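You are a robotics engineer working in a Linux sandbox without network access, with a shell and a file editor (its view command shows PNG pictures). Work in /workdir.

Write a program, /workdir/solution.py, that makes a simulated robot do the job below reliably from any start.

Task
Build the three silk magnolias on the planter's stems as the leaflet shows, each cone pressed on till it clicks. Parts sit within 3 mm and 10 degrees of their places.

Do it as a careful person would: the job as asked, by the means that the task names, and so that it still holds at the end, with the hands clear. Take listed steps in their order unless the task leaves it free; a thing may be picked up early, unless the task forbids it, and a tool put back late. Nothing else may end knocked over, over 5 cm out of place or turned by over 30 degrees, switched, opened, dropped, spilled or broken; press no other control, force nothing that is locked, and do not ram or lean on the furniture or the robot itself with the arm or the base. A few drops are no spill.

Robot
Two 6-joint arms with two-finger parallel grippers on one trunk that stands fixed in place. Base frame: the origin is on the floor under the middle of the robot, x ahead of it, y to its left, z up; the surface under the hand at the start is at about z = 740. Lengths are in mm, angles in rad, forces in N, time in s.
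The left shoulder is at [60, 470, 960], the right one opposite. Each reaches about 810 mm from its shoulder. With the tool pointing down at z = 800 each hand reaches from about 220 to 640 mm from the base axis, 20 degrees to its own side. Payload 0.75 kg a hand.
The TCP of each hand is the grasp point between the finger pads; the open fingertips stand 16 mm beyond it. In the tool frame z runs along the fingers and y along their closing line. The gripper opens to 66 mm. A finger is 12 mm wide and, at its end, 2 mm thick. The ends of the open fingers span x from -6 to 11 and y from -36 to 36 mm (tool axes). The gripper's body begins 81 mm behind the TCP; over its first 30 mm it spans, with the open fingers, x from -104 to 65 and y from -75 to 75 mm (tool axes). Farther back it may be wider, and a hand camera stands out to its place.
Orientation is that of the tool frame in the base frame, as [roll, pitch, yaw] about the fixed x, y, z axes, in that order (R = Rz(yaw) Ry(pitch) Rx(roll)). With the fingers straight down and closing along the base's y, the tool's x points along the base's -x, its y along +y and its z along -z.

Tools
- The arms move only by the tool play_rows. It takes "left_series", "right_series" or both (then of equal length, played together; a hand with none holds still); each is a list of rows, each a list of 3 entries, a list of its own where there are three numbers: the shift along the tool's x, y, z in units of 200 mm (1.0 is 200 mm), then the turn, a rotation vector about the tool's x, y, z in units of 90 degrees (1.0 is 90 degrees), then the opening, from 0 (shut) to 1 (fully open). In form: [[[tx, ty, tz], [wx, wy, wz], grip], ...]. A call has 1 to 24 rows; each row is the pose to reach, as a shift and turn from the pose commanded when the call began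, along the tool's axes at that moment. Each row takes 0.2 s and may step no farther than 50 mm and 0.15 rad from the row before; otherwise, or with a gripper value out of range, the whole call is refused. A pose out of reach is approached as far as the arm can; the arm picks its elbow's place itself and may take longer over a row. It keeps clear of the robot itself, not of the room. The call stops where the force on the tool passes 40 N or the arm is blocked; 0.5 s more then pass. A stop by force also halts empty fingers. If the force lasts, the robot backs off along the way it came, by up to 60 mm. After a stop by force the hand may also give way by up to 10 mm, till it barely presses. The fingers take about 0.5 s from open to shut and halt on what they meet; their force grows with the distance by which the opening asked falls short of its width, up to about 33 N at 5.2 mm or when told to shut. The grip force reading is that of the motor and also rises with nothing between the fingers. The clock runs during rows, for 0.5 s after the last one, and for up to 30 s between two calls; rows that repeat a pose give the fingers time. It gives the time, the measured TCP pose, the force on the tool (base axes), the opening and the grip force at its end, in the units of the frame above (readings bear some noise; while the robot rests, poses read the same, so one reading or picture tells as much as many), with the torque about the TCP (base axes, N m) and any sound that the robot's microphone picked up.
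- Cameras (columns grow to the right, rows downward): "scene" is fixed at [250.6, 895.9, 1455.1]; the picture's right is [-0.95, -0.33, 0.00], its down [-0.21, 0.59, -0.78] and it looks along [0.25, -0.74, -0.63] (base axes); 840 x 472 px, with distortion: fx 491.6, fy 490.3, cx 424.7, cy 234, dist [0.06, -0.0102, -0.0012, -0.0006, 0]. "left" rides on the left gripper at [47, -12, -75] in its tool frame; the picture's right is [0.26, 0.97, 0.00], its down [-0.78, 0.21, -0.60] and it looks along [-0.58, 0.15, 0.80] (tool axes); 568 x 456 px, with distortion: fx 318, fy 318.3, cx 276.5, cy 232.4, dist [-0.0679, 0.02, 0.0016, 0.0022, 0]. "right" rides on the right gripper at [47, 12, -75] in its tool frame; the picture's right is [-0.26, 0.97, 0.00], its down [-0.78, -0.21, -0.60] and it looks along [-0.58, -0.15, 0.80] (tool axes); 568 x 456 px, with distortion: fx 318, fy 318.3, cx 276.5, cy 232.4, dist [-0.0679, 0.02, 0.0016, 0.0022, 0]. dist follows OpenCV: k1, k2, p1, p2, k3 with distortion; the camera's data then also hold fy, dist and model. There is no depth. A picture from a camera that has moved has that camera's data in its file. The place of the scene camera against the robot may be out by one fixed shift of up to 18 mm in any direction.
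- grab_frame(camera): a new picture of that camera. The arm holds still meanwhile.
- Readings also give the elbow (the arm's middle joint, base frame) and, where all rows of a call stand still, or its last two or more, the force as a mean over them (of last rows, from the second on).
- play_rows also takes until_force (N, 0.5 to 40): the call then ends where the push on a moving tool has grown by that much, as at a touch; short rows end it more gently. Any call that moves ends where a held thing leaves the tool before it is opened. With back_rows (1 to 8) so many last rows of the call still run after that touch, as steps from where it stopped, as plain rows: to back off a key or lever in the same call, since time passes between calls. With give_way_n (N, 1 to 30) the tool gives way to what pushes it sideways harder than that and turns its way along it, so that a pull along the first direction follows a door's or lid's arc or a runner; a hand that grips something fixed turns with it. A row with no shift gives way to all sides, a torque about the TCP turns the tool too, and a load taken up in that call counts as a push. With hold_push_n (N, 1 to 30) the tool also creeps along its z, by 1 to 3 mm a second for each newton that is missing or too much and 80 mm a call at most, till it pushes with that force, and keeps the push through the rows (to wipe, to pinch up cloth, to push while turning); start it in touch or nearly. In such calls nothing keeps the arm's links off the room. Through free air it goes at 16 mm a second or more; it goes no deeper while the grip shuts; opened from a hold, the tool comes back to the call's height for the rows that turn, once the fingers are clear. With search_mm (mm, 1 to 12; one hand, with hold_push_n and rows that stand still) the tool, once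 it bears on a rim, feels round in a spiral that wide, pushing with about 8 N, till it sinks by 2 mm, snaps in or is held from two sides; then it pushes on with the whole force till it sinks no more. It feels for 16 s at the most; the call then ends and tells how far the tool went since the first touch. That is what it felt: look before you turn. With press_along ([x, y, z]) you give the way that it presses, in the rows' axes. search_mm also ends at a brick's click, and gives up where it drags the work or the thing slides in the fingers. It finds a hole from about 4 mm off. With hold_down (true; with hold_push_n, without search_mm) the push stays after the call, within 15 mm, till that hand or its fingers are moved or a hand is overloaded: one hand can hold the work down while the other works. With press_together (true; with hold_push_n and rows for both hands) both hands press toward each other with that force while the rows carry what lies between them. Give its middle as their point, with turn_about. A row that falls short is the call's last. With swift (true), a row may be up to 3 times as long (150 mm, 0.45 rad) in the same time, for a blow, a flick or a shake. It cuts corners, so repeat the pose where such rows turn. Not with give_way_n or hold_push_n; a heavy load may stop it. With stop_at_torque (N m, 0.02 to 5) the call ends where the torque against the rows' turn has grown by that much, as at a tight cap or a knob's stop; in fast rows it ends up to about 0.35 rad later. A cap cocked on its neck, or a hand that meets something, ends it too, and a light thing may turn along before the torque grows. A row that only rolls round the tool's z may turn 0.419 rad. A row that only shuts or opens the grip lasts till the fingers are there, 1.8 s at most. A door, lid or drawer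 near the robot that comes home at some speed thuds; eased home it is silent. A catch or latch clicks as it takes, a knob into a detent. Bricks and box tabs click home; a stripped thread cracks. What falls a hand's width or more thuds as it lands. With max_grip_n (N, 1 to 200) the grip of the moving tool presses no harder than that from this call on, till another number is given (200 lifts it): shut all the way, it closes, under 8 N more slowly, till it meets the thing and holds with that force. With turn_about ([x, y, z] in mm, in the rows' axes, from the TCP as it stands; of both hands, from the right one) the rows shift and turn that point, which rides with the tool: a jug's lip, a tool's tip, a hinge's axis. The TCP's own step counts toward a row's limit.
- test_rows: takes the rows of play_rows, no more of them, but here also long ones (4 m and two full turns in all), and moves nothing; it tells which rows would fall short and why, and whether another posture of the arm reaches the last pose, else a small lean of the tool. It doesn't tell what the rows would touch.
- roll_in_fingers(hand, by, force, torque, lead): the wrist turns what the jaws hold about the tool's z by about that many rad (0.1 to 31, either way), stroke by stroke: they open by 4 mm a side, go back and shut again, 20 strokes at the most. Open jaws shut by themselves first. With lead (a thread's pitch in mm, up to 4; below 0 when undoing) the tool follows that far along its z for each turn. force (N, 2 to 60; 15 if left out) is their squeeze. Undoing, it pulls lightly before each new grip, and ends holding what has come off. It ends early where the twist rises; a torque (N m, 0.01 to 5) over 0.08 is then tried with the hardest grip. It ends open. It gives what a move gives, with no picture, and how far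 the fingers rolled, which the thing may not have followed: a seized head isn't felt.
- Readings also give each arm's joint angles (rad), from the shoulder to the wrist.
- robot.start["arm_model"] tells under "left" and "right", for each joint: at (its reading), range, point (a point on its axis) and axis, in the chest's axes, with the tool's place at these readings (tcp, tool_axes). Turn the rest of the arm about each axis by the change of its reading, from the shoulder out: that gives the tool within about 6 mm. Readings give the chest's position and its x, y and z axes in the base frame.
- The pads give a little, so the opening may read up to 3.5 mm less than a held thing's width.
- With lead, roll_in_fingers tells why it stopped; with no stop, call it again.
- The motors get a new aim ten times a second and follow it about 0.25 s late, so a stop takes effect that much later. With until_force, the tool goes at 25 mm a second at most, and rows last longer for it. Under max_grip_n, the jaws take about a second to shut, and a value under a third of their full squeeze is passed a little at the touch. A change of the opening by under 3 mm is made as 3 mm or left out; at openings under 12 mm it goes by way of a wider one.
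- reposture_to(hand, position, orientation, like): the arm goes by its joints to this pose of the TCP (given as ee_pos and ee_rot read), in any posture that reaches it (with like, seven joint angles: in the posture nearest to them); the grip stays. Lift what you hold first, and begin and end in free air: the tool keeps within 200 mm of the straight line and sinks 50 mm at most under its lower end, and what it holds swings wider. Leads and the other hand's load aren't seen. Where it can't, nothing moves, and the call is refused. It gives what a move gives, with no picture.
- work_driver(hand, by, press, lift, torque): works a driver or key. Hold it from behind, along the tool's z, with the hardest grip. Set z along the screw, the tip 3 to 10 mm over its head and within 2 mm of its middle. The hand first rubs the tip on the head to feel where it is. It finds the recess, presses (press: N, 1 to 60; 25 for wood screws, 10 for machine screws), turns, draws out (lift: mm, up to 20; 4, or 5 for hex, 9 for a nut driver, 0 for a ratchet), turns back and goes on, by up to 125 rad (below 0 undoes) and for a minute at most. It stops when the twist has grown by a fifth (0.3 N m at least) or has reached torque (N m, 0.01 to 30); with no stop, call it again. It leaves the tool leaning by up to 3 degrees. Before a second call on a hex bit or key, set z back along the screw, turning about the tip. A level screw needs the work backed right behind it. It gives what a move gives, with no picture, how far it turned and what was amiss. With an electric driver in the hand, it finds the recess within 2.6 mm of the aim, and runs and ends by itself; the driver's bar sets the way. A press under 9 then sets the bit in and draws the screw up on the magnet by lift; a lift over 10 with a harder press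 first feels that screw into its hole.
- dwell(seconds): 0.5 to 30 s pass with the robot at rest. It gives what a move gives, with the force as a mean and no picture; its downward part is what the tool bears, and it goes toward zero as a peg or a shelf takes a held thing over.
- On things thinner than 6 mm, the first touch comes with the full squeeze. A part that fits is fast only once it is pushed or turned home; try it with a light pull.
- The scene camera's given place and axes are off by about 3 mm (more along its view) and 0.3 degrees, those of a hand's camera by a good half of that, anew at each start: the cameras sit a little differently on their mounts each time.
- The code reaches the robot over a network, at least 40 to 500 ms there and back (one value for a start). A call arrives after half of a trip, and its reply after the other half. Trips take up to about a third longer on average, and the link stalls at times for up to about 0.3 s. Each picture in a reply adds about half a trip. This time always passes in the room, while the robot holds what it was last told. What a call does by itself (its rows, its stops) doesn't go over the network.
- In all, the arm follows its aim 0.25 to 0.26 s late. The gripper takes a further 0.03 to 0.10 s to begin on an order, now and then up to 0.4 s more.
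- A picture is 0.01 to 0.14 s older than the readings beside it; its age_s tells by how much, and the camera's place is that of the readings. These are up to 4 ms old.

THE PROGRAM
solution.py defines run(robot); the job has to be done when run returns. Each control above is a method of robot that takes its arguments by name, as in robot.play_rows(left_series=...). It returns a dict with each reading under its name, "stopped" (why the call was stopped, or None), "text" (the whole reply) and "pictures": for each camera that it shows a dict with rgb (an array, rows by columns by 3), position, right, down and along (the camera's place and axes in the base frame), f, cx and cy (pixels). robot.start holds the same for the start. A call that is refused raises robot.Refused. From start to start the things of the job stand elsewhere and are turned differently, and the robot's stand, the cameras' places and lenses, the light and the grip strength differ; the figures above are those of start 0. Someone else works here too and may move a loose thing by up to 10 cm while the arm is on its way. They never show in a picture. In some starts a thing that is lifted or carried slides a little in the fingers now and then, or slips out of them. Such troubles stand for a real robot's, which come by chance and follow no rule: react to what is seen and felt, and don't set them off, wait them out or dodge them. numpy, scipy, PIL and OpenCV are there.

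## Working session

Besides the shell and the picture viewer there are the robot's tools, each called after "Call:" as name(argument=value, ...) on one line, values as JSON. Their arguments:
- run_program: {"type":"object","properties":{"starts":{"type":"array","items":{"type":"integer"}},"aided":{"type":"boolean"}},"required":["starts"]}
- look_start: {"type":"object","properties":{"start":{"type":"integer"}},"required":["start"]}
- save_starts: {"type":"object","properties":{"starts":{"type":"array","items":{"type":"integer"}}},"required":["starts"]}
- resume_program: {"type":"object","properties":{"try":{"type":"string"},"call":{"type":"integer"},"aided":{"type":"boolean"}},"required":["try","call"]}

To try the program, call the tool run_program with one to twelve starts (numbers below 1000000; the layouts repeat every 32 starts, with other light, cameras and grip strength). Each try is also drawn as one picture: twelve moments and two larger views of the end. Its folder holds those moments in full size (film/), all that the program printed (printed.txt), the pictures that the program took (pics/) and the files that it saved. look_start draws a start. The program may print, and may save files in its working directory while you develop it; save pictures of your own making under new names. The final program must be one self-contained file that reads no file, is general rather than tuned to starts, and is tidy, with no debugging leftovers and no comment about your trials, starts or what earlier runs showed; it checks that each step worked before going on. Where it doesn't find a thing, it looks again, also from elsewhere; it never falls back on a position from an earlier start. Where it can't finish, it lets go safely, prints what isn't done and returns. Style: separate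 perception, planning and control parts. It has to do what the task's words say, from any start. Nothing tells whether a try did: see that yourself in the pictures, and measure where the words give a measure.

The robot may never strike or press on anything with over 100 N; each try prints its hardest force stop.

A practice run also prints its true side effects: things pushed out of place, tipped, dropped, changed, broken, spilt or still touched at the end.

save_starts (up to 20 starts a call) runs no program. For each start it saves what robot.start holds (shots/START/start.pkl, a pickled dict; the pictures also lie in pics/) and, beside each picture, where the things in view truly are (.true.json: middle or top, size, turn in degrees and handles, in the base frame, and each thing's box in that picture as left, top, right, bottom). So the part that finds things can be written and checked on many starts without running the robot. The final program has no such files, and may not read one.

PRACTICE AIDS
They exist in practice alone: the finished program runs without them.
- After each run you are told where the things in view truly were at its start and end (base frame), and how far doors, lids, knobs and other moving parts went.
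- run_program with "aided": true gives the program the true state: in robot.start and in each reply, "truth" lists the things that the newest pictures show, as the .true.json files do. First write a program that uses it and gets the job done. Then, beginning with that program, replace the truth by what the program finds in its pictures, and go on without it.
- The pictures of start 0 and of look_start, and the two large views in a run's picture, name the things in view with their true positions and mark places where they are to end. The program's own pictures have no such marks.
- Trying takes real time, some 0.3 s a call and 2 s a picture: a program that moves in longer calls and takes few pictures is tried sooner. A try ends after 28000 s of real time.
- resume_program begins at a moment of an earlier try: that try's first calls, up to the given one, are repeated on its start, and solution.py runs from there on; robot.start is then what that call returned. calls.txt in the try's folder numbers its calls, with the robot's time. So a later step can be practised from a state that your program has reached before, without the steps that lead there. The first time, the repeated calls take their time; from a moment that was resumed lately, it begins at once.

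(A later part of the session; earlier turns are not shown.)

Call:
run_program(starts=[1,7,25,27], aided=true)

```text
start 1: the program crashed; ended at 107 s after 78 calls; force stops 1, the hardest at 40 N; side effects: none; picture: runs/013_start1/film.png
truly, at the start (base frame, mm): stem planter middle [547.0, 29.0, 847.0], turned -120.0 degrees; leaf pair middle [559.0, 224.0, 746.0], turned -5.0 degrees; wide petal ring middle [333.0, 315.0, 751.0], turned -77.0 degrees; narrow petal ring middle [449.0, -382.0, 756.0], turned -101.0 degrees; stamen ring middle [325.0, 68.0, 745.0], turned -176.0 degrees; leaf pair middle [541.0, -196.0, 746.0], turned 43.0 degrees; wide petal ring middle [337.0, 181.0, 751.0], turned 2.0 degrees; narrow petal ring middle [563.0, -438.0, 756.0], turned -66.0 degrees; stamen ring middle [321.0, -50.0, 745.0], turned -170.0 degrees; leaf pair middle [599.0, -322.0, 746.0], turned -35.0 degrees; wide petal ring middle [510.0, 339.0, 751.0], turned -89.0 degrees; narrow petal ring middle [320.0, -226.0, 756.0], turned 48.0 degrees; stamen ring middle [441.0, 234.0, 745.0], turned 51.0 degrees; flower cone middle [414.0, -273.0, 748.0], turned -46.0 degrees; flower cone middle [380.0, -123.0, 748.0], turned 64.0 degrees; flower cone middle [376.0, 41.0, 748.0], turned -155.0 degrees
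truly, at the end (base frame, mm): stem planter middle [547.0, 29.0, 847.0], turned -120.0 degrees; leaf pair middle [559.0, 224.0, 746.0], turned -5.0 degrees; wide petal ring middle [333.0, 315.0, 751.0], turned -77.0 degrees; narrow petal ring middle [449.0, -382.0, 756.0], turned -101.0 degrees; stamen ring middle [325.0, 68.0, 745.0], turned -176.0 degrees; leaf pair middle [486.0, -79.0, 861.0], turned 60.0 degrees; wide petal ring middle [337.0, 181.0, 751.0], turned 2.0 degrees; narrow petal ring middle [563.0, -438.0, 756.0], turned -66.0 degrees; stamen ring middle [321.0, -50.0, 745.0], turned -170.0 degrees; leaf pair middle [599.0, -322.0, 746.0], turned -35.0 degrees; wide petal ring middle [510.0, 339.0, 751.0], turned -89.0 degrees; narrow petal ring middle [320.0, -226.0, 756.0], turned 48.0 degrees; stamen ring middle [441.0, 234.0, 745.0], turned 51.0 degrees; flower cone middle [414.0, -273.0, 748.0], turned -46.0 degrees; flower cone middle [380.0, -123.0, 748.0], turned 64.0 degrees; flower cone middle [376.0, 41.0, 748.0], turned -155.0 degrees
parts 15 resid [0.16 0.29]
trouble the left arm was stopped: stopped in row 3 (left hand): the force on the tool passed its limit at 40 N (the readings are from after the stop); the commanded pose is now the measured one
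Traceback (most recent call last):
  File "solution.py", line 1291, in run
    try: main(r)
         ~~~~^^^
  File "solution.py", line 1403, in main
    _pickle.dump((NOTE,{s:arms[s].mount.errors for s in SIDES},S.planter.pose),open('note.pkl','wb'))
    ~~~~~~~~~~~~^^^^^^^^^^^^^^^^^^^^^^^^^^^^^^^^^^^^^^^^^^^^^^^^^^^^^^^^^^^^^^^^^^^^^^^^^^^^^^^^^^^^^
_pickle.PicklingError: Can't pickle <class '<run_path>.Part'>: import of module '<run_path>' failed

start 7: the program crashed; ended at 287 s after 227 calls; force stops 0; side effects: none; picture: runs/013_start7/film.png
truly, at the start (base frame, mm): stem planter middle [518.0, 29.0, 847.0], turned -156.0 degrees; leaf pair middle [587.0, 243.0, 746.0], turned 121.0 degrees; wide petal ring middle [324.0, 452.0, 751.0], turned 6.0 degrees; narrow petal ring middle [461.0, -341.0, 756.0], turned 170.0 degrees; stamen ring middle [303.0, 201.0, 745.0], turned 156.0 degrees; leaf pair middle [605.0, -150.0, 746.0], turned 8.0 degrees; wide petal ring middle [381.0, 307.0, 751.0], turned -67.0 degrees; narrow petal ring middle [336.0, -129.0, 756.0], turned 163.0 degrees; stamen ring middle [276.0, 8.0, 745.0], turned 25.0 degrees; leaf pair middle [673.0, -242.0, 746.0], turned -26.0 degrees; wide petal ring middle [680.0, 433.0, 751.0], turned 33.0 degrees; narrow petal ring middle [305.0, 94.0, 756.0], turned -113.0 degrees; stamen ring middle [379.0, -241.0, 745.0], turned -173.0 degrees; flower cone middle [471.0, -162.0, 748.0], turned -144.0 degrees; flower cone middle [464.0, -249.0, 748.0], turned -106.0 degrees; flower cone middle [466.0, -99.0, 748.0], turned -175.0 degrees
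truly, at the end (base frame, mm): stem planter middle [518.0, 29.0, 847.0], turned -156.0 degrees; leaf pair middle [587.0, 243.0, 746.0], turned 121.0 degrees; wide petal ring middle [404.0, -20.0, 878.0], turned 144.0 degrees; narrow petal ring middle [461.0, -341.0, 756.0], turned 170.0 degrees; stamen ring middle [405.0, -21.0, 896.0], turned -55.0 degrees; leaf pair middle [405.0, -21.0, 861.0], turned 6.0 degrees; wide petal ring middle [381.0, 307.0, 751.0], turned -67.0 degrees; narrow petal ring middle [336.0, -129.0, 756.0], turned 163.0 degrees; stamen ring middle [276.0, 8.0, 745.0], turned 25.0 degrees; leaf pair middle [673.0, -242.0, 746.0], turned -26.0 degrees; wide petal ring middle [680.0, 433.0, 751.0], turned 33.0 degrees; narrow petal ring middle [404.0, -22.0, 895.0], turned -158.0 degrees; stamen ring middle [379.0, -241.0, 745.0], turned -173.0 degrees; flower cone middle [471.0, -162.0, 748.0], turned -144.0 degrees; flower cone middle [405.0, -21.0, 914.0], turned 158.0 degrees; flower cone middle [466.0, -99.0, 748.0], turned -175.0 degrees
parts 14 resid [0.12 0.24]
Traceback (most recent call last):
  File "solution.py", line 1291, in run
    try: main(r)
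         ~~~~^^^
  File "solution.py", line 1403, in main
    _pickle.dump((NOTE,{s:arms[s].mount.errors for s in SIDES},S.planter.pose),open('note.pkl','wb'))
    ~~~~~~~~~~~~^^^^^^^^^^^^^^^^^^^^^^^^^^^^^^^^^^^^^^^^^^^^^^^^^^^^^^^^^^^^^^^^^^^^^^^^^^^^^^^^^^^^^
_pickle.PicklingError: Can't pickle <class '<run_path>.Part'>: import of module '<run_path>' failed

start 25: the program crashed; ended at 263 s after 208 calls; force stops 0; side effects: none; picture: runs/013_start25/film.png
truly, at the start (base frame, mm): stem planter middle [469.0, 27.0, 847.0], turned 139.0 degrees; leaf pair middle [539.0, 276.0, 746.0], turned -176.0 degrees; wide petal ring middle [358.0, 383.0, 751.0], turned -80.0 degrees; narrow petal ring middle [387.0, -322.0, 756.0], turned -97.0 degrees; stamen ring middle [572.0, 205.0, 745.0], turned -151.0 degrees; leaf pair middle [504.0, -170.0, 746.0], turned 147.0 degrees; wide petal ring middle [372.0, 241.0, 751.0], turned -49.0 degrees; narrow petal ring middle [511.0, -298.0, 756.0], turned -13.0 degrees; stamen ring middle [306.0, 70.0, 745.0], turned 93.0 degrees; leaf pair middle [699.0, -261.0, 746.0], turned -16.0 degrees; wide petal ring middle [489.0, 397.0, 751.0], turned -94.0 degrees; narrow petal ring middle [370.0, -206.0, 756.0], turned 119.0 degrees; stamen ring middle [277.0, 123.0, 745.0], turned 18.0 degrees; flower cone middle [298.0, -300.0, 748.0], turned 120.0 degrees; flower cone middle [262.0, 45.0, 748.0], turned -142.0 degrees; flower cone middle [291.0, -7.0, 748.0], turned 38.0 degrees
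truly, at the end (base frame, mm): stem planter middle [469.0, 27.0, 847.0], turned 139.0 degrees; leaf pair middle [374.0, 109.0, 861.0], turned 138.0 degrees; wide petal ring middle [375.0, 110.0, 878.0], turned 80.0 degrees; narrow petal ring middle [387.0, -322.0, 756.0], turned -97.0 degrees; stamen ring middle [375.0, 108.0, 896.0], turned -179.0 degrees; leaf pair middle [504.0, -170.0, 746.0], turned 147.0 degrees; wide petal ring middle [372.0, 241.0, 751.0], turned -49.0 degrees; narrow petal ring middle [511.0, -298.0, 756.0], turned -13.0 degrees; stamen ring middle [306.0, 70.0, 745.0], turned 93.0 degrees; leaf pair middle [699.0, -261.0, 746.0], turned -16.0 degrees; wide petal ring middle [489.0, 397.0, 751.0], turned -94.0 degrees; narrow petal ring middle [376.0, 108.0, 895.0], turned -41.0 degrees; stamen ring middle [277.0, 123.0, 745.0], turned 18.0 degrees; flower cone middle [375.0, 108.0, 914.0], turned -160.0 degrees; flower cone middle [262.0, 45.0, 748.0], turned -142.0 degrees; flower cone middle [291.0, -7.0, 748.0], turned 38.0 degrees
parts 15 resid [0.11 0.2 ]
Traceback (most recent call last):
  File "solution.py", line 1291, in run
    try: main(r)
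         ~~~~^^^
  File "solution.py", line 1403, in main
    _pickle.dump((NOTE,{s:arms[s].mount.errors for s in SIDES},S.planter.pose),open('note.pkl','wb'))
    ~~~~~~~~~~~~^^^^^^^^^^^^^^^^^^^^^^^^^^^^^^^^^^^^^^^^^^^^^^^^^^^^^^^^^^^^^^^^^^^^^^^^^^^^^^^^^^^^^
_pickle.PicklingError: Can't pickle <class '<run_path>.Part'>: import of module '<run_path>' failed

start 27: the program crashed; ended at 362 s after 248 calls; force stops 0; side effects: none; picture: runs/013_start27/film.png
truly, at the start (base frame, mm): stem planter middle [458.0, 179.0, 847.0], turned 91.0 degrees; leaf pair middle [567.0, 285.0, 746.0], turned -110.0 degrees; wide petal ring middle [310.0, 497.0, 751.0], turned -86.0 degrees; narrow petal ring middle [304.0, -230.0, 756.0], turned -173.0 degrees; stamen ring middle [468.0, -36.0, 745.0], turned 152.0 degrees; leaf pair middle [520.0, -227.0, 746.0], turned -110.0 degrees; wide petal ring middle [307.0, 329.0, 751.0], turned 48.0 degrees; narrow petal ring middle [414.0, -219.0, 756.0], turned -68.0 degrees; stamen ring middle [322.0, 124.0, 745.0], turned -163.0 degrees; leaf pair middle [686.0, -156.0, 746.0], turned 51.0 degrees; wide petal ring middle [565.0, 480.0, 751.0], turned 14.0 degrees; narrow petal ring middle [300.0, -99.0, 756.0], turned 148.0 degrees; stamen ring middle [400.0, -2.0, 745.0], turned 103.0 degrees; flower cone middle [554.0, 174.0, 748.0], turned 160.0 degrees; flower cone middle [342.0, 175.0, 748.0], turned 13.0 degrees; flower cone middle [290.0, 16.0, 748.0], turned 11.0 degrees
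truly, at the end (base frame, mm): stem planter middle [458.0, 179.0, 847.0], turned 91.0 degrees; leaf pair middle [459.0, 55.0, 861.0], turned -89.0 degrees; wide petal ring middle [310.0, 497.0, 751.0], turned -86.0 degrees; narrow petal ring middle [304.0, -230.0, 756.0], turned -173.0 degrees; stamen ring middle [468.0, -36.0, 745.0], turned 152.0 degrees; leaf pair middle [520.0, -227.0, 746.0], turned -110.0 degrees; wide petal ring middle [307.0, 329.0, 751.0], turned 48.0 degrees; narrow petal ring middle [414.0, -219.0, 756.0], turned -68.0 degrees; stamen ring middle [459.0, 54.0, 896.0], turned 108.0 degrees; leaf pair middle [686.0, -156.0, 746.0], turned 51.0 degrees; wide petal ring middle [460.0, 57.0, 878.0], turned 91.0 degrees; narrow petal ring middle [458.0, 55.0, 895.0], turned -148.0 degrees; stamen ring middle [400.0, -2.0, 745.0], turned 103.0 degrees; flower cone middle [459.0, 55.0, 914.0], turned -177.0 degrees; flower cone middle [342.0, 175.0, 748.0], turned 13.0 degrees; flower cone middle [290.0, 16.0, 748.0], turned 11.0 degrees
parts 14 resid [0.14 0.28]
Traceback (most recent call last):
  File "solution.py", line 1291, in run
    try: main(r)
         ~~~~^^^
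  File "solution.py", line 1403, in main
    _pickle.dump((NOTE,{s:arms[s].mount.errors for s in SIDES},S.planter.pose),open('note.pkl','wb'))
    ~~~~~~~~~~~~^^^^^^^^^^^^^^^^^^^^^^^^^^^^^^^^^^^^^^^^^^^^^^^^^^^^^^^^^^^^^^^^^^^^^^^^^^^^^^^^^^^^^
_pickle.PicklingError: Can't pickle <class '<run_path>.Part'>: import of module '<run_path>' failed
```

```bash
cd /workdir && cat runs/013_start7/notes.txt | cut -c1-170; echo; cat runs/013_start1/notes.txt | cut -c1-170; tail -5 runs/013_start1/calls.txt
```

```text
44 pin -1 [-0.44 -0.35] 0.7 30
46 hover leaf pair right [ 5. 25.] [-0.51 -0.49  0.  ]
48 low [-3.1  -2.28 -3.63]
53 at [0.92 0.77 1.72] [1.35 1.14 1.73]
55 shut 12.9 [0.53 0.39 1.44]
57 lifted, no hole 12.7
59 over pin 12.7 None
67 trimmed [-1.01 -0.06  2.48] [-0.43 -0.76 -0.48] 6 [-0.62 -0.87  2.7 ]
68 sink [ 0.23 -0.13 -0.6 ] [-0.8, -0.4, 3.0]
69 sink [-0.   -0.31 -2.59] [-1.2, -0.9, 4.0]
72 threaded [  0.33   0.32 -17.92]
74 seated [0.16 0.49 2.01]
76 open
79 done -17.00000000000001
82 pin -1 [0.43 0.73] 0.5185185185185185 27
84 hover wide petal ring left [185.  25.] [0.03 0.3  0.  ]
86 low [-0.91 -1.09  0.73]
88 at [-0.75 -0.11  0.8 ] [-0.74 -0.11  0.8 ]
90 shut 12.9 [ 0.82 -0.11 -0.03]
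92 lifted, no hole 12.9
95 over pin 12.7 None
103 trimmed [-1.49  0.44  4.2 ] [0.08 0.94 0.29] 6 [0.14 0.87 2.79]
104 sink [-0.27 -0.46  1.57] [-4.7, 8.6, -0.9]
105 sink [-0.24 -0.11  0.17] [-2.9, 4.0, 2.6]
108 threaded [ -0.26  -0.88 -15.07]
110 seated [-0.04 -1.1   3.25]
112 open
115 done -6.3611093629270335e-15
118 pin -1 [ 0.01 -1.52] 0.38461538461538464 26
120 hole not seen
120 hover narrow petal ring right [35. 25.] [0. 0. 0.]
122 low [0.15 1.88 0.54]
124 at [-0.63  0.12  0.74] [-0.62  0.14  0.75]
126 shut 12.1 [-0.5  -0.26 -0.18]
128 lifted, no hole 12.1
130 over pin 12.1 None
138 trimmed [ 0.6  -0.8   2.96] [-0.97 -0.22  0.97] 6 [-0.88 -0.07  4.03]
139 sink [ 0.1  -0.68 -0.57] [-1.8, -1.1, 2.8]
140 sink [ 0.12 -0.53 -1.07] [1.1, 1.9, 4.7]
143 threaded [ -0.26   1.03 -20.63]
145 seated [-0.34  1.1   1.88]
147 open
150 done 9.000000000000007
153 pin -1 [0.38 0.46] 0.6153846153846154 26
155 hover stamen ring left [130.  25.] [-0.06 -0.23  0.  ]
157 low [-0.95  0.28  0.86]
159 at [-0.06 -0.2   0.59] [-0.04 -0.22  0.58]
161 shut 21.4 [ 0.53 -0.5   0.37]
163 lifted, no hole 21.4
165 over pin 21.4 None
173 trimmed [-1.18  1.11  2.82] [-0.15  0.41 -1.09] 6 [-0.14  0.58  1.79]
174 sink [0.89 0.26 1.4 ] [-0.3, 0.7, 2.9]
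175 sink [ 1.18 -0.09  1.1 ] [1.5, -0.9, 4.0]
178 seated [-0.71 -0.39  3.81]
180 open
183 done 
186 pin -1 [-0.83  0.35] 0.5769230769230769 26
188 cone not seen
188 hover cone right [  0. -35.] [0. 0. 0.]
190 low [0.62 0.18 0.16]
195 at [ 0.63 -0.04  1.05] [0.47 0.17 1.13]
197 shut 14.6 [-0.18  0.38  1.31]
199 lifted 14.6
201 over pin 14.6 
209 trimmed [-0.76  0.31  3.39] [-0.54 -0.3  -0.28] 6 [-0.39 -0.49  2.76]
210 sink [-0.53 -0.18 -0.57] [-0.1, -3.7, 2.5]
211 sink [ 1.06 -0.31 -2.52] [0.0, -2.2, 4.2]
213 press [0.9  0.12 3.38] [1.0, 2.0, 4.0] []
214 press [0.77 0.18 1.97] [1.1, -2.2, 7.7] []
215 press [0.91 0.22 1.9 ] [0.5, -2.0, 11.7] []
216 press [0.99 0.3  1.68] [1.5, 4.9, 15.2] []
217 press [ 1.18  0.17 -0.71] [-2.2, -7.5, 14.8] []
218 press [ 1.17  0.15 -1.41] [0.8, 0.5, 18.6] []
219 press [ 1.17  0.29 -3.43] [4.1, 7.8, 21.2] []
220 press [ 1.17  0.3  -3.65] [2.6, 5.3, 23.7] []
224 open
227 done 

44 pin -1 [ 0.14 -0.32] 0.7333333333333333 30
46 hover leaf pair right [ 5. 25.] [-0.32 -0.25  0.  ]
48 low [ 0.75 -0.09  1.63]
51 at [-1.6  -1.25 -1.4 ] [ 0.9   0.01 -0.83]
53 shut 12.7 [ 0.87  0.25 -0.72]
55 lifted, no hole 12.7
57 over pin 12.7 None
62 trimmed [0.39 0.01 4.63] [0.16 0.08 0.37] 3 [0.39 0.2  3.37]
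63 sink [-0.25  0.57  0.26] [-3.3, -2.9, 2.1]
64 sink [-0.33  0.48 -3.19] [-5.2, -4.4, 0.7]
67 threaded [ -0.45   0.25 -20.05]
69 seated [-0.4  -0.24  3.18]
71 open
74 done 0.9999999999999887
77 pin -1 [-0.06  1.49] 0.6538461538461539 26
78 trouble the left arm was stopped: stopped in row 3 (left hand): the force on the tool passed its limit at 40 N (the readings are from after the stop); the commanded po
74 97.8 s grab_frame
75 101.8 s play_rows
76 105.9 s play_rows
77 106.0 s grab_frame
78 107.3 s play_rows
```

```bash
cd /workdir; ls; wc -l src/* exp/* *.py
```

```text
ba.pkl
ba0.py
build.py
cache
cal27.py
dev.py
exp
kin_test.py
mm.py
mont.py
o1.txt
o2.txt
obs.pkl
obs7.pkl
off.py
pics
plan_all.py
plot.py
runs
scenes.pkl
shots
solution.py
src
start0
stats.py
t.py
t10.py
t2.py
t3.py
t4.py
t5.py
t6.py
t7.py
t8.py
t9.py
v
    12 src/00_head.py
   129 src/10_kinematics.py
   288 src/20_camera.py
   166 src/30_parts.py
    73 src/32_planter.py
    52 src/35_calibrate.py
    86 src/40_scene.py
   270 src/50_plan.py
   200 src/60_arm.py
   101 exp/base.py
    37 exp/common.py
    16 exp/e1.py
    20 exp/e2.py
    17 exp/e3.py
    27 exp/e4.py
    30 exp/e5.py
    28 exp/e6.py
    11 exp/e7.py
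    30 exp/e8.py
    72 exp/e9.py
    45 exp/holes.py
    15 exp/rec.py
    49 ba0.py
     5 build.py
    16 cal27.py
    51 dev.py
    25 kin_test.py
    16 mm.py
     9 mont.py
    30 off.py
    28 plan_all.py
    11 plot.py
  1403 solution.py
    11 stats.py
    28 t.py
    21 t10.py
    26 t2.py
    14 t3.py
    30 t4.py
    26 t5.py
    14 t6.py
    46 t7.py
    14 t8.py
    13 t9.py
  3611 total
```

```bash
cd /workdir; cat src/00_head.py src/10_kinematics.py src/20_camera.py
```

```text
"""Builds the three silk magnolias on the planter's stems.

Lengths are in mm and angles in rad, in the robot's base frame.
"""
from dataclasses import dataclass, field

import cv2
import numpy as np
from scipy import ndimage
from scipy.cluster.hierarchy import fclusterdata
from scipy.spatial.transform import Rotation


# =============================================================================
# Geometry and kinematics
# =============================================================================

UP = np.array([0.0, 0.0, 1.0])
TABLE = 740.0
WORK_LOW, WORK_HIGH = (230.0, -520.0), (850.0, 620.0)     # the corners of the table area in reach
SIDES = ("left", "right")
SHOULDER = {"left": np.array([60.0, 470.0, 960.0]), "right": np.array([60.0, -470.0, 960.0])}
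UPPER_ARM = np.array([59.55, 0.0, 300.0])
FOREARM = 300.0
HAND = 199.7
# The joint ranges that plans may use: inside the stops, and off the stretched elbow and wrist.
JOINT_LOW = np.array([-2.0, -1.6, 0.42, -2.7, 0.22, -2.95])
JOINT_HIGH = np.array([2.0, 1.2, 2.75, 2.7, 2.08, 2.95])
deg = np.radians


def unit(v):
    return v / np.linalg.norm(v, axis=-1, keepdims=True)


def wrap(angle, period=2 * np.pi):
    return (angle + period / 2) % period - period / 2


def heading(angle):
    """The level unit vector(s) that point along this angle."""
    angle = np.asarray(angle, float)
    return np.stack([np.cos(angle), np.sin(angle), np.zeros_like(angle)], -1)


def bearing(v):
    return np.arctan2(v[..., 1], v[..., 0])


def rot_z(angle):
    c, s = np.cos(angle), np.sin(angle)
    out = np.zeros(np.shape(angle) + (3, 3))
    out[..., 0, 0], out[..., 0, 1], out[..., 1, 0], out[..., 1, 1], out[..., 2, 2] = c, -s, s, c, 1
    return out


def rot_y(angle):
    c, s = np.cos(angle), np.sin(angle)
    out = np.zeros(np.shape(angle) + (3, 3))
    out[..., 0, 0], out[..., 0, 2], out[..., 2, 0], out[..., 2, 2], out[..., 1, 1] = c, s, -s, c, 1
    return out


def rot_vec(v):
    return Rotation.from_rotvec(v).as_matrix()


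def log_rot(matrix):
    return Rotation.from_matrix(matrix).as_rotvec()


def turn(matrix, v):
    """Applies rotation(s) to vector(s)."""
    return np.einsum("...ij,...j->...i", matrix, v)


def hand_axes(azimuth, tilt):
    """Tool axes with a level closing line, the camera on the `azimuth` side and the fingers
    swung from straight down toward that side by `tilt` (so the camera is on top if tilt > 0)."""
    return rot_z(azimuth) @ rot_y(-np.asarray(tilt, float)) @ np.diag([1.0, -1.0, -1.0])


def joint_margin(q):
    """How far q lies inside the usable joint ranges (negative outside or out of reach)."""
    return np.nan_to_num(np.minimum(q - JOINT_LOW, JOINT_HIGH - q).min(-1), nan=-1.0)


class Chain:
    """The links of an arm whose shoulder has the given place and axes."""

    def __init__(self, shoulder, frame=np.eye(3)):
        self.shoulder, self.frame = shoulder, frame

    def links(self, q):
        """Elbow, wrist and tool position and the tool's axes for joint angles q (..., 6)."""
        q = np.asarray(q, float)
        axes = self.frame @ rot_z(q[..., 0]) @ rot_y(q[..., 1])
        elbow = self.shoulder + axes @ UPPER_ARM
        axes = axes @ rot_y(q[..., 2])
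        wrist = elbow + FOREARM * axes[..., 2]
        axes = axes @ rot_z(q[..., 3]) @ rot_y(q[..., 4]) @ rot_z(q[..., 5])
        return elbow, wrist, wrist + HAND * axes[..., 2], axes

    def forward(self, q):
        return self.links(q)[2:]

    def inverse(self, position, axes):
        """Joint angles (elbow up, wrist bent down) for tool pose(s); NaN where out of reach."""
        wrist = (position - HAND * axes[..., 2] - self.shoulder) @ self.frame
        upper = np.linalg.norm(UPPER_ARM)
        lean = np.arctan2(UPPER_ARM[0], UPPER_ARM[2])
        cosine = ((wrist ** 2).sum(-1) - upper ** 2 - FOREARM ** 2) / (2 * upper * FOREARM)
        bend = np.arccos(np.where(abs(cosine) <= 1, cosine, np.nan))
        waist = bearing(wrist)
        shoulder = (np.arctan2(np.hypot(wrist[..., 0], wrist[..., 1]), wrist[..., 2]) - lean
                    - np.arctan2(FOREARM * np.sin(bend), upper + FOREARM * np.cos(bend)))
        elbow = bend + lean
        rest = np.swapaxes(self.frame @ rot_z(waist) @ rot_y(shoulder + elbow), -1, -2) @ axes
        return np.stack([waist, shoulder, elbow, np.arctan2(rest[..., 1, 2], rest[..., 0, 2]),
                         np.arccos(np.clip(rest[..., 2, 2], -1, 1)),
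                         np.arctan2(rest[..., 2, 1], -rest[..., 2, 0])], -1)

    def jacobian(self, q, point):
        """How a point that rides with the tool moves with each joint (3 x 6, mm per rad)."""
        elbow, wrist, _, axes = self.links(q)
        waist = self.frame @ rot_z(q[0])
        forearm = waist @ rot_y(q[1] + q[2])
        pivots = np.array([self.shoulder, self.shoulder, elbow, wrist, wrist, wrist])
        hinges = np.array([waist[:, 2], waist[:, 1], waist[:, 1], forearm[:, 2],
                           (forearm @ rot_z(q[3]))[:, 1], axes[:, 2]])
        return np.cross(hinges, point - pivots).T

    def gravity_load(self, q):
        """The rough torque of the arm's own weight about each joint (N m)."""
        elbow, wrist, _, axes = self.links(q)
        masses = ((0.8, (self.shoulder + elbow) / 2, 2), (0.75, (elbow + wrist) / 2, 3),
                  (0.8, wrist + axes @ [-10.0, 0.0, 90.0], 6))
        load = np.zeros(6)
        for mass, centre, joints in masses:
            load[:joints] -= 9.81e-3 * mass * self.jacobian(q, centre)[2, :joints]
        return load

# =============================================================================
# Perception: cameras and their calibration
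# =============================================================================

class Mount:
    """What is known of how an arm and its camera differ from what the readings say."""

    # How large the errors may be: joint offsets, camera shift and turn, shoulder shift and lean.
    LEEWAY = np.array([0.02, 0.008, 0.012, 0.04, 0.04, 0.04, 2, 2, 2.5, 0.003, 0.003, 0.002,
                       4, 3, 3, 0.005, 0.006])

    def __init__(self, side, start):
        self.side = side
        self.nominal = Chain(SHOULDER[side])
        self.pairs = []
        self.cast = np.zeros(3)         # the camera's colour cast, as light, red and blue
        self.errors = np.zeros(len(self.LEEWAY))
        self.compare(start["pictures"][side], *read_pose(start, side))

    def compare(self, picture, position, axes):
        """Fits how the pose that comes with a picture relates to the pose read for the tool:
        by a part that rides with the tool (the seat) and a small one fixed in the room."""
        self.pairs.append((position, axes, np.array(picture["position"]), picture_axes(picture)))
        positions, tools, places, cameras = map(np.array, zip(*self.pairs))
        first = tools[0].T @ cameras[0]
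        terms = np.concatenate([tools, np.broadcast_to(np.eye(3), tools.shape)], 2).reshape(-1, 6)
        solver = np.linalg.solve(terms.T @ terms + np.diag([0, 0, 0, 0.05, 0.05, 0.05]), terms.T)
        shift = solver @ (places - positions).ravel()
        twist = solver @ log_rot(cameras @ np.swapaxes(tools @ first, 1, 2)).ravel()
        self.given_place, self.room_shift = shift[:3], shift[3:]
        self.given_axes, self.room_turn = rot_vec(twist[:3]) @ first, rot_vec(twist[3:])

    def reading_of(self, picture):
        """The joint readings at which a picture was taken."""
        axes = self.room_turn.T @ picture_axes(picture) @ self.given_axes.T
        place = picture["position"] - self.room_shift
        return self.nominal.inverse(place - axes @ self.given_place, axes)

    @property
    def offsets(self):
        return self.errors[:6]

    @property
    def place(self):
        return self.given_place + self.errors[6:9]

    @property
    def axes(self):
        return rot_vec(self.errors[9:12]) @ self.given_axes

    @property
    def chain(self):
        return Chain(SHOULDER[self.side] + self.errors[12:15], rot_vec([*self.errors[15:], 0.0]))

    def camera_pose(self, readings):
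        position, axes = self.chain.forward(readings + self.offsets)
        return position + axes @ self.place, axes @ self.axes


def read_pose(reply, side):
    return (np.array(reply[side + "_ee_pos"], float),
            Rotation.from_euler("xyz", reply[side + "_ee_rot"]).as_matrix())


def picture_axes(picture):
    u, _, v = np.linalg.svd(np.array([picture["right"], picture["down"], picture["along"]]).T)
    return u @ v


class Camera:
    """A lens at a pose."""

    def __init__(self, picture, origin=None, axes=None):
        self.origin = np.array(picture["position"], float) if origin is None else origin
        self.axes = picture_axes(picture) if axes is None else axes
        self.focal = np.array([picture["f"], picture.get("fy", picture["f"])])
        self.centre = np.array([picture["cx"], picture["cy"]])
        self.distortion = np.array(picture.get("dist", np.zeros(5)), float)
        self.size = np.array(picture["rgb"].shape[1::-1])

    def _distort(self, xy):
        k1, k2, p1, p2, k3 = self.distortion
        x, y = xy[..., 0], xy[..., 1]
        r2 = np.minimum(x * x + y * y, 3.0)
        gain = 1 + r2 * (k1 + r2 * (k2 + r2 * k3))
        return np.stack([x * gain + 2 * p1 * x * y + p2 * (r2 + 2 * x * x),
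                         y * gain + p1 * (r2 + 2 * y * y) + 2 * p2 * x * y], -1)

    def project(self, points):
        local = (points - self.origin) @ self.axes
        return self._distort(local[..., :2] / np.maximum(local[..., 2:], 1e-3)) * self.focal + self.centre

    def ray(self, pixels):
        seen = (np.asarray(pixels, float) - self.centre) / self.focal
        xy = seen.copy()
        for _ in range(8):
            xy += seen - self._distort(xy)
        return unit(np.concatenate([xy, np.ones_like(xy[..., :1])], -1) @ self.axes.T)

    def at_height(self, pixels, z):
        ray = self.ray(pixels)
        return self.origin + ray * ((z - self.origin[2]) / ray[..., 2])[..., None]

    def frames(self, pixels, margin=2):
        return ((pixels >= margin) & (pixels <= self.size - 1 - margin)).all(-1)


class View:
    """A picture of a hand camera."""

    # The corners of one finger in tool axes, with y counted from its inner face.
    FINGER = np.array([[7, 0, 16.5], [-6.5, 0, 16.5], [7, 3, 16.5], [-6.5, 0, -60], [26, 0, -36],
                       [36, 0, -52], [-6.5, 45, -55], [30, 34, -36], [38, 60, -45]])

    def __init__(self, picture, mount, opening):
        self.picture, self.mount = picture, mount
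        self.image = cv2.GaussianBlur(np.asarray(picture["rgb"], np.float32), (0, 0), 0.6)
        self.locate()
        fingers = np.zeros(self.image.shape[:2], np.uint8)
        own = Camera(picture, mount.place, mount.axes)
        for sign in (1, -1):
            corners = own.project((self.FINGER + [0, opening / 2, 0]) * [1, sign, 1])
            cv2.fillConvexPoly(fingers, cv2.convexHull(corners.astype(np.int32)), 1)
        near = cv2.dilate(fingers, np.ones((21, 21), np.uint8)) > 0
        dark = near & (self.image.max(2) < 70) & (np.ptp(self.image, axis=2) < 14)
        covered = cv2.erode(fingers, np.ones((9, 9), np.uint8)) | dark
        self.image[cv2.dilate(covered, np.ones((3, 3), np.uint8)) > 0] = np.nan

    def locate(self):
        """Works out the camera's pose under the present calibration."""
        self.reading = self.mount.reading_of(self.picture)
        self.hand = self.mount.chain.forward(self.reading + self.mount.offsets)
        self.camera = Camera(self.picture, *self.mount.camera_pose(self.reading))

    def rgb_at(self, pixels):
        """The colours at pixels (..., 2); NaN outside the picture and on the fingers."""
        flat = pixels.reshape(-1, 2).astype(np.float32)
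        rows = np.resize(flat, (len(flat) // 256 + 1, 256, 2))
        out = cv2.remap(self.image, rows, None, cv2.INTER_LINEAR,
                        borderMode=cv2.BORDER_CONSTANT, borderValue=(np.nan,) * 3)
        return out.reshape(-1, 3)[:len(flat)].reshape(pixels.shape[:-1] + (3,))

    def tints(self, points):
        """Light, redness and blueness (three arrays) where points (..., 3) show."""
        return np.moveaxis(to_tints(self.rgb_at(self.camera.project(points))) - self.mount.cast, -1, 0)

    def facing(self, points):
        """The distance to points and how steeply the camera looks down on them (0 to 1)."""
        line = self.camera.origin - points
        distance = np.linalg.norm(line, axis=-1)
        return distance, line[..., 2] / distance


def to_tints(rgb):
    logs = np.log(rgb + 6)
    return np.stack([logs[..., 1], logs[..., 0] - logs[..., 1], logs[..., 2] - logs[..., 1]], -1)


WOOD = np.array([0.29, -0.39])      # redness and blueness of the table under neutral light


def balance_colours(mount, views):
    """Takes the camera's colour cast from the table, the commonest colour in its pictures."""
    tints = np.concatenate([to_tints(view.image[::3, ::3]).reshape(-1, 3) for view in views])
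    tints = tints[tints[:, 0] > 3.9, 1:]
    centre = WOOD
    for reach in (0.2, 0.14, 0.1, 0.07, 0.07):
        centre = np.median(tints[np.linalg.norm(tints - centre, axis=1) < reach], axis=0)
    mount.cast[1:] = centre - WOOD


def is_wood(tints):
    return (abs(tints[1] - WOOD[0]) < 0.11) & (abs(tints[2] - WOOD[1] + 0.02) < 0.17)


def is_green(tints):
    return (tints[1] < 0.04) & (tints[1] + tints[2] < -0.42)


def is_cream(tints):
    return (tints[1] < 0.17) & (tints[1] > -0.06) & (tints[2] > -0.5) & (tints[0] > 4.1)


def is_pink(tints):
    return (tints[1] > 0.2) & (tints[2] > -0.14)


def is_yellow(tints):
    return (tints[1] > 0.08) & (tints[1] < 0.42) & (tints[2] < -0.68)


def circle(count):
    return heading(np.arange(count) * 2 * np.pi / count)


def level_grid(low, high, step, z):
    xs, ys = np.arange(low[0], high[0], step), np.arange(low[1], high[1], step)
    return np.stack(np.meshgrid(xs, ys, [z], indexing="ij"), -1)[:, :, 0]


def lathe(profile, count=20):
    """The points of a body of revolution about z, from (radius, height) pairs."""
    return np.concatenate([circle(count) * radius + UP * z for radius, z in profile])


@dataclass
class Outline:
    """A convex body to be matched with edges in pictures."""
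    cloud: np.ndarray
    contrast: tuple = None          # weights on red, green, blue: higher inside; None for any edge
    shown: object = None            # (view, points) -> which of the points can be seen


def trace_outline(view, outline, reach, spacing):
    """Seeks edges across a body's outline.

    Returns how to blend the cloud's points into the places that were tried, the outline's
    normals there, the edges' offsets in pixels and their strengths (0 if none, NaN if hidden)."""
    pixels = view.camera.project(outline.cloud)
    hull = cv2.convexHull(pixels.astype(np.float32), returnPoints=False)[:, 0]
    after = np.roll(hull, -1)
    sides = pixels[after] - pixels[hull]
    lengths = np.linalg.norm(sides, axis=1) + 1e-9
    ends = np.cumsum(lengths)
    count = int(np.clip(ends[-1] / spacing, 24, 160))
    along = (np.arange(count) + 0.5) * ends[-1] / count
    side = np.searchsorted(ends, along)
    share = 1 - (ends[side] - along) / lengths[side]
    blend = np.zeros((count, len(pixels)))
    blend[np.arange(count), hull[side]] += 1 - share
    blend[np.arange(count), after[side]] += share
    points = blend @ outline.cloud
    normals = (sides / lengths[:, None])[side] @ [[0, -1], [1, 0]]
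    steps = np.arange(-reach - 1, reach + 1.01, 0.5)
    rgb = view.rgb_at(view.camera.project(points)[:, None] + normals[:, None] * steps[:, None])
    drop = rgb[:, :-2] - rgb[:, 2:]
    drop = np.linalg.norm(drop, axis=2) if outline.contrast is None else drop @ outline.contrast
    hidden = np.isnan(drop).any(1)
    if outline.shown is not None:
        hidden |= ~outline.shown(view, points)
    drop, steps = np.nan_to_num(drop), steps[1:-1]
    best = np.argmax(drop[:, 1:-1] * np.exp(-0.3 * (steps[1:-1] / reach) ** 2), axis=1) + 1
    low, top, high = (drop[np.arange(count), best + k] for k in (-1, 0, 1))
    offsets = steps[best] + 0.25 * np.clip((low - high) / np.minimum(low + high - 2 * top, -1e-6), -1, 1)
    strengths = np.where((top >= low) & (top >= high), np.maximum(top, 0), 0)
    return blend, normals, offsets, np.where(hidden, np.nan, strengths)


@dataclass
class Fit:
    values: np.ndarray
    spread: np.ndarray      # the values' rough standard errors
    found: float            # how many of the places tried have an edge on the outline
    tried: int

    @property
    def share(self):
        return self.found / max(self.tried, 1)


def fit_outlines(views, model, guess, leeway, reaches=(3, 2, 2), spacing=3.0, edge=6.0):
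    """Adjusts the values of model(values) -> [Outline] till the outlines lie on edges."""
    values, leeway = np.array(guess, float), np.array(leeway, float)
    for reach in reaches:
        outlines = model(values)
        nudged = [model(values + step) for step in np.diag(leeway * 1e-3)]
        slopes, offsets, strengths = [], [], []
        for view in views:
            for k, outline in enumerate(outlines):
                blend, normals, offset, strength = trace_outline(view, outline, reach, spacing)
                clouds = np.array([outline.cloud] + [other[k].cloud for other in nudged])
                moved = (view.camera.project(blend @ clouds) * normals).sum(2)
                slopes.append((moved[1:] - moved[0]).T * 1e3)
                offsets.append(offset)
                strengths.append(strength)
        slopes, offsets, strengths = map(np.concatenate, (slopes, offsets, strengths))
        trust = np.nan_to_num(strengths ** 2 / (strengths ** 2 + edge ** 2))
        step = np.zeros(len(values))
        for tolerance in (reach / 2, reach / 4, 0.5, 0.5):
            weights = trust / (1 + ((offsets - slopes @ step) / tolerance) ** 2) ** 1.5
            normal = (slopes.T * weights) @ slopes + np.eye(len(values))
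            step = np.linalg.solve(normal, (slopes.T * weights) @ offsets + (guess - values) / leeway)
        values = values + step * leeway
    on_edge = (abs(offsets - slopes @ step) < 1) & (strengths > edge)
    return Fit(values, np.sqrt(np.diag(np.linalg.inv(normal))) * leeway,
               on_edge.sum(), np.isfinite(strengths).sum())
```

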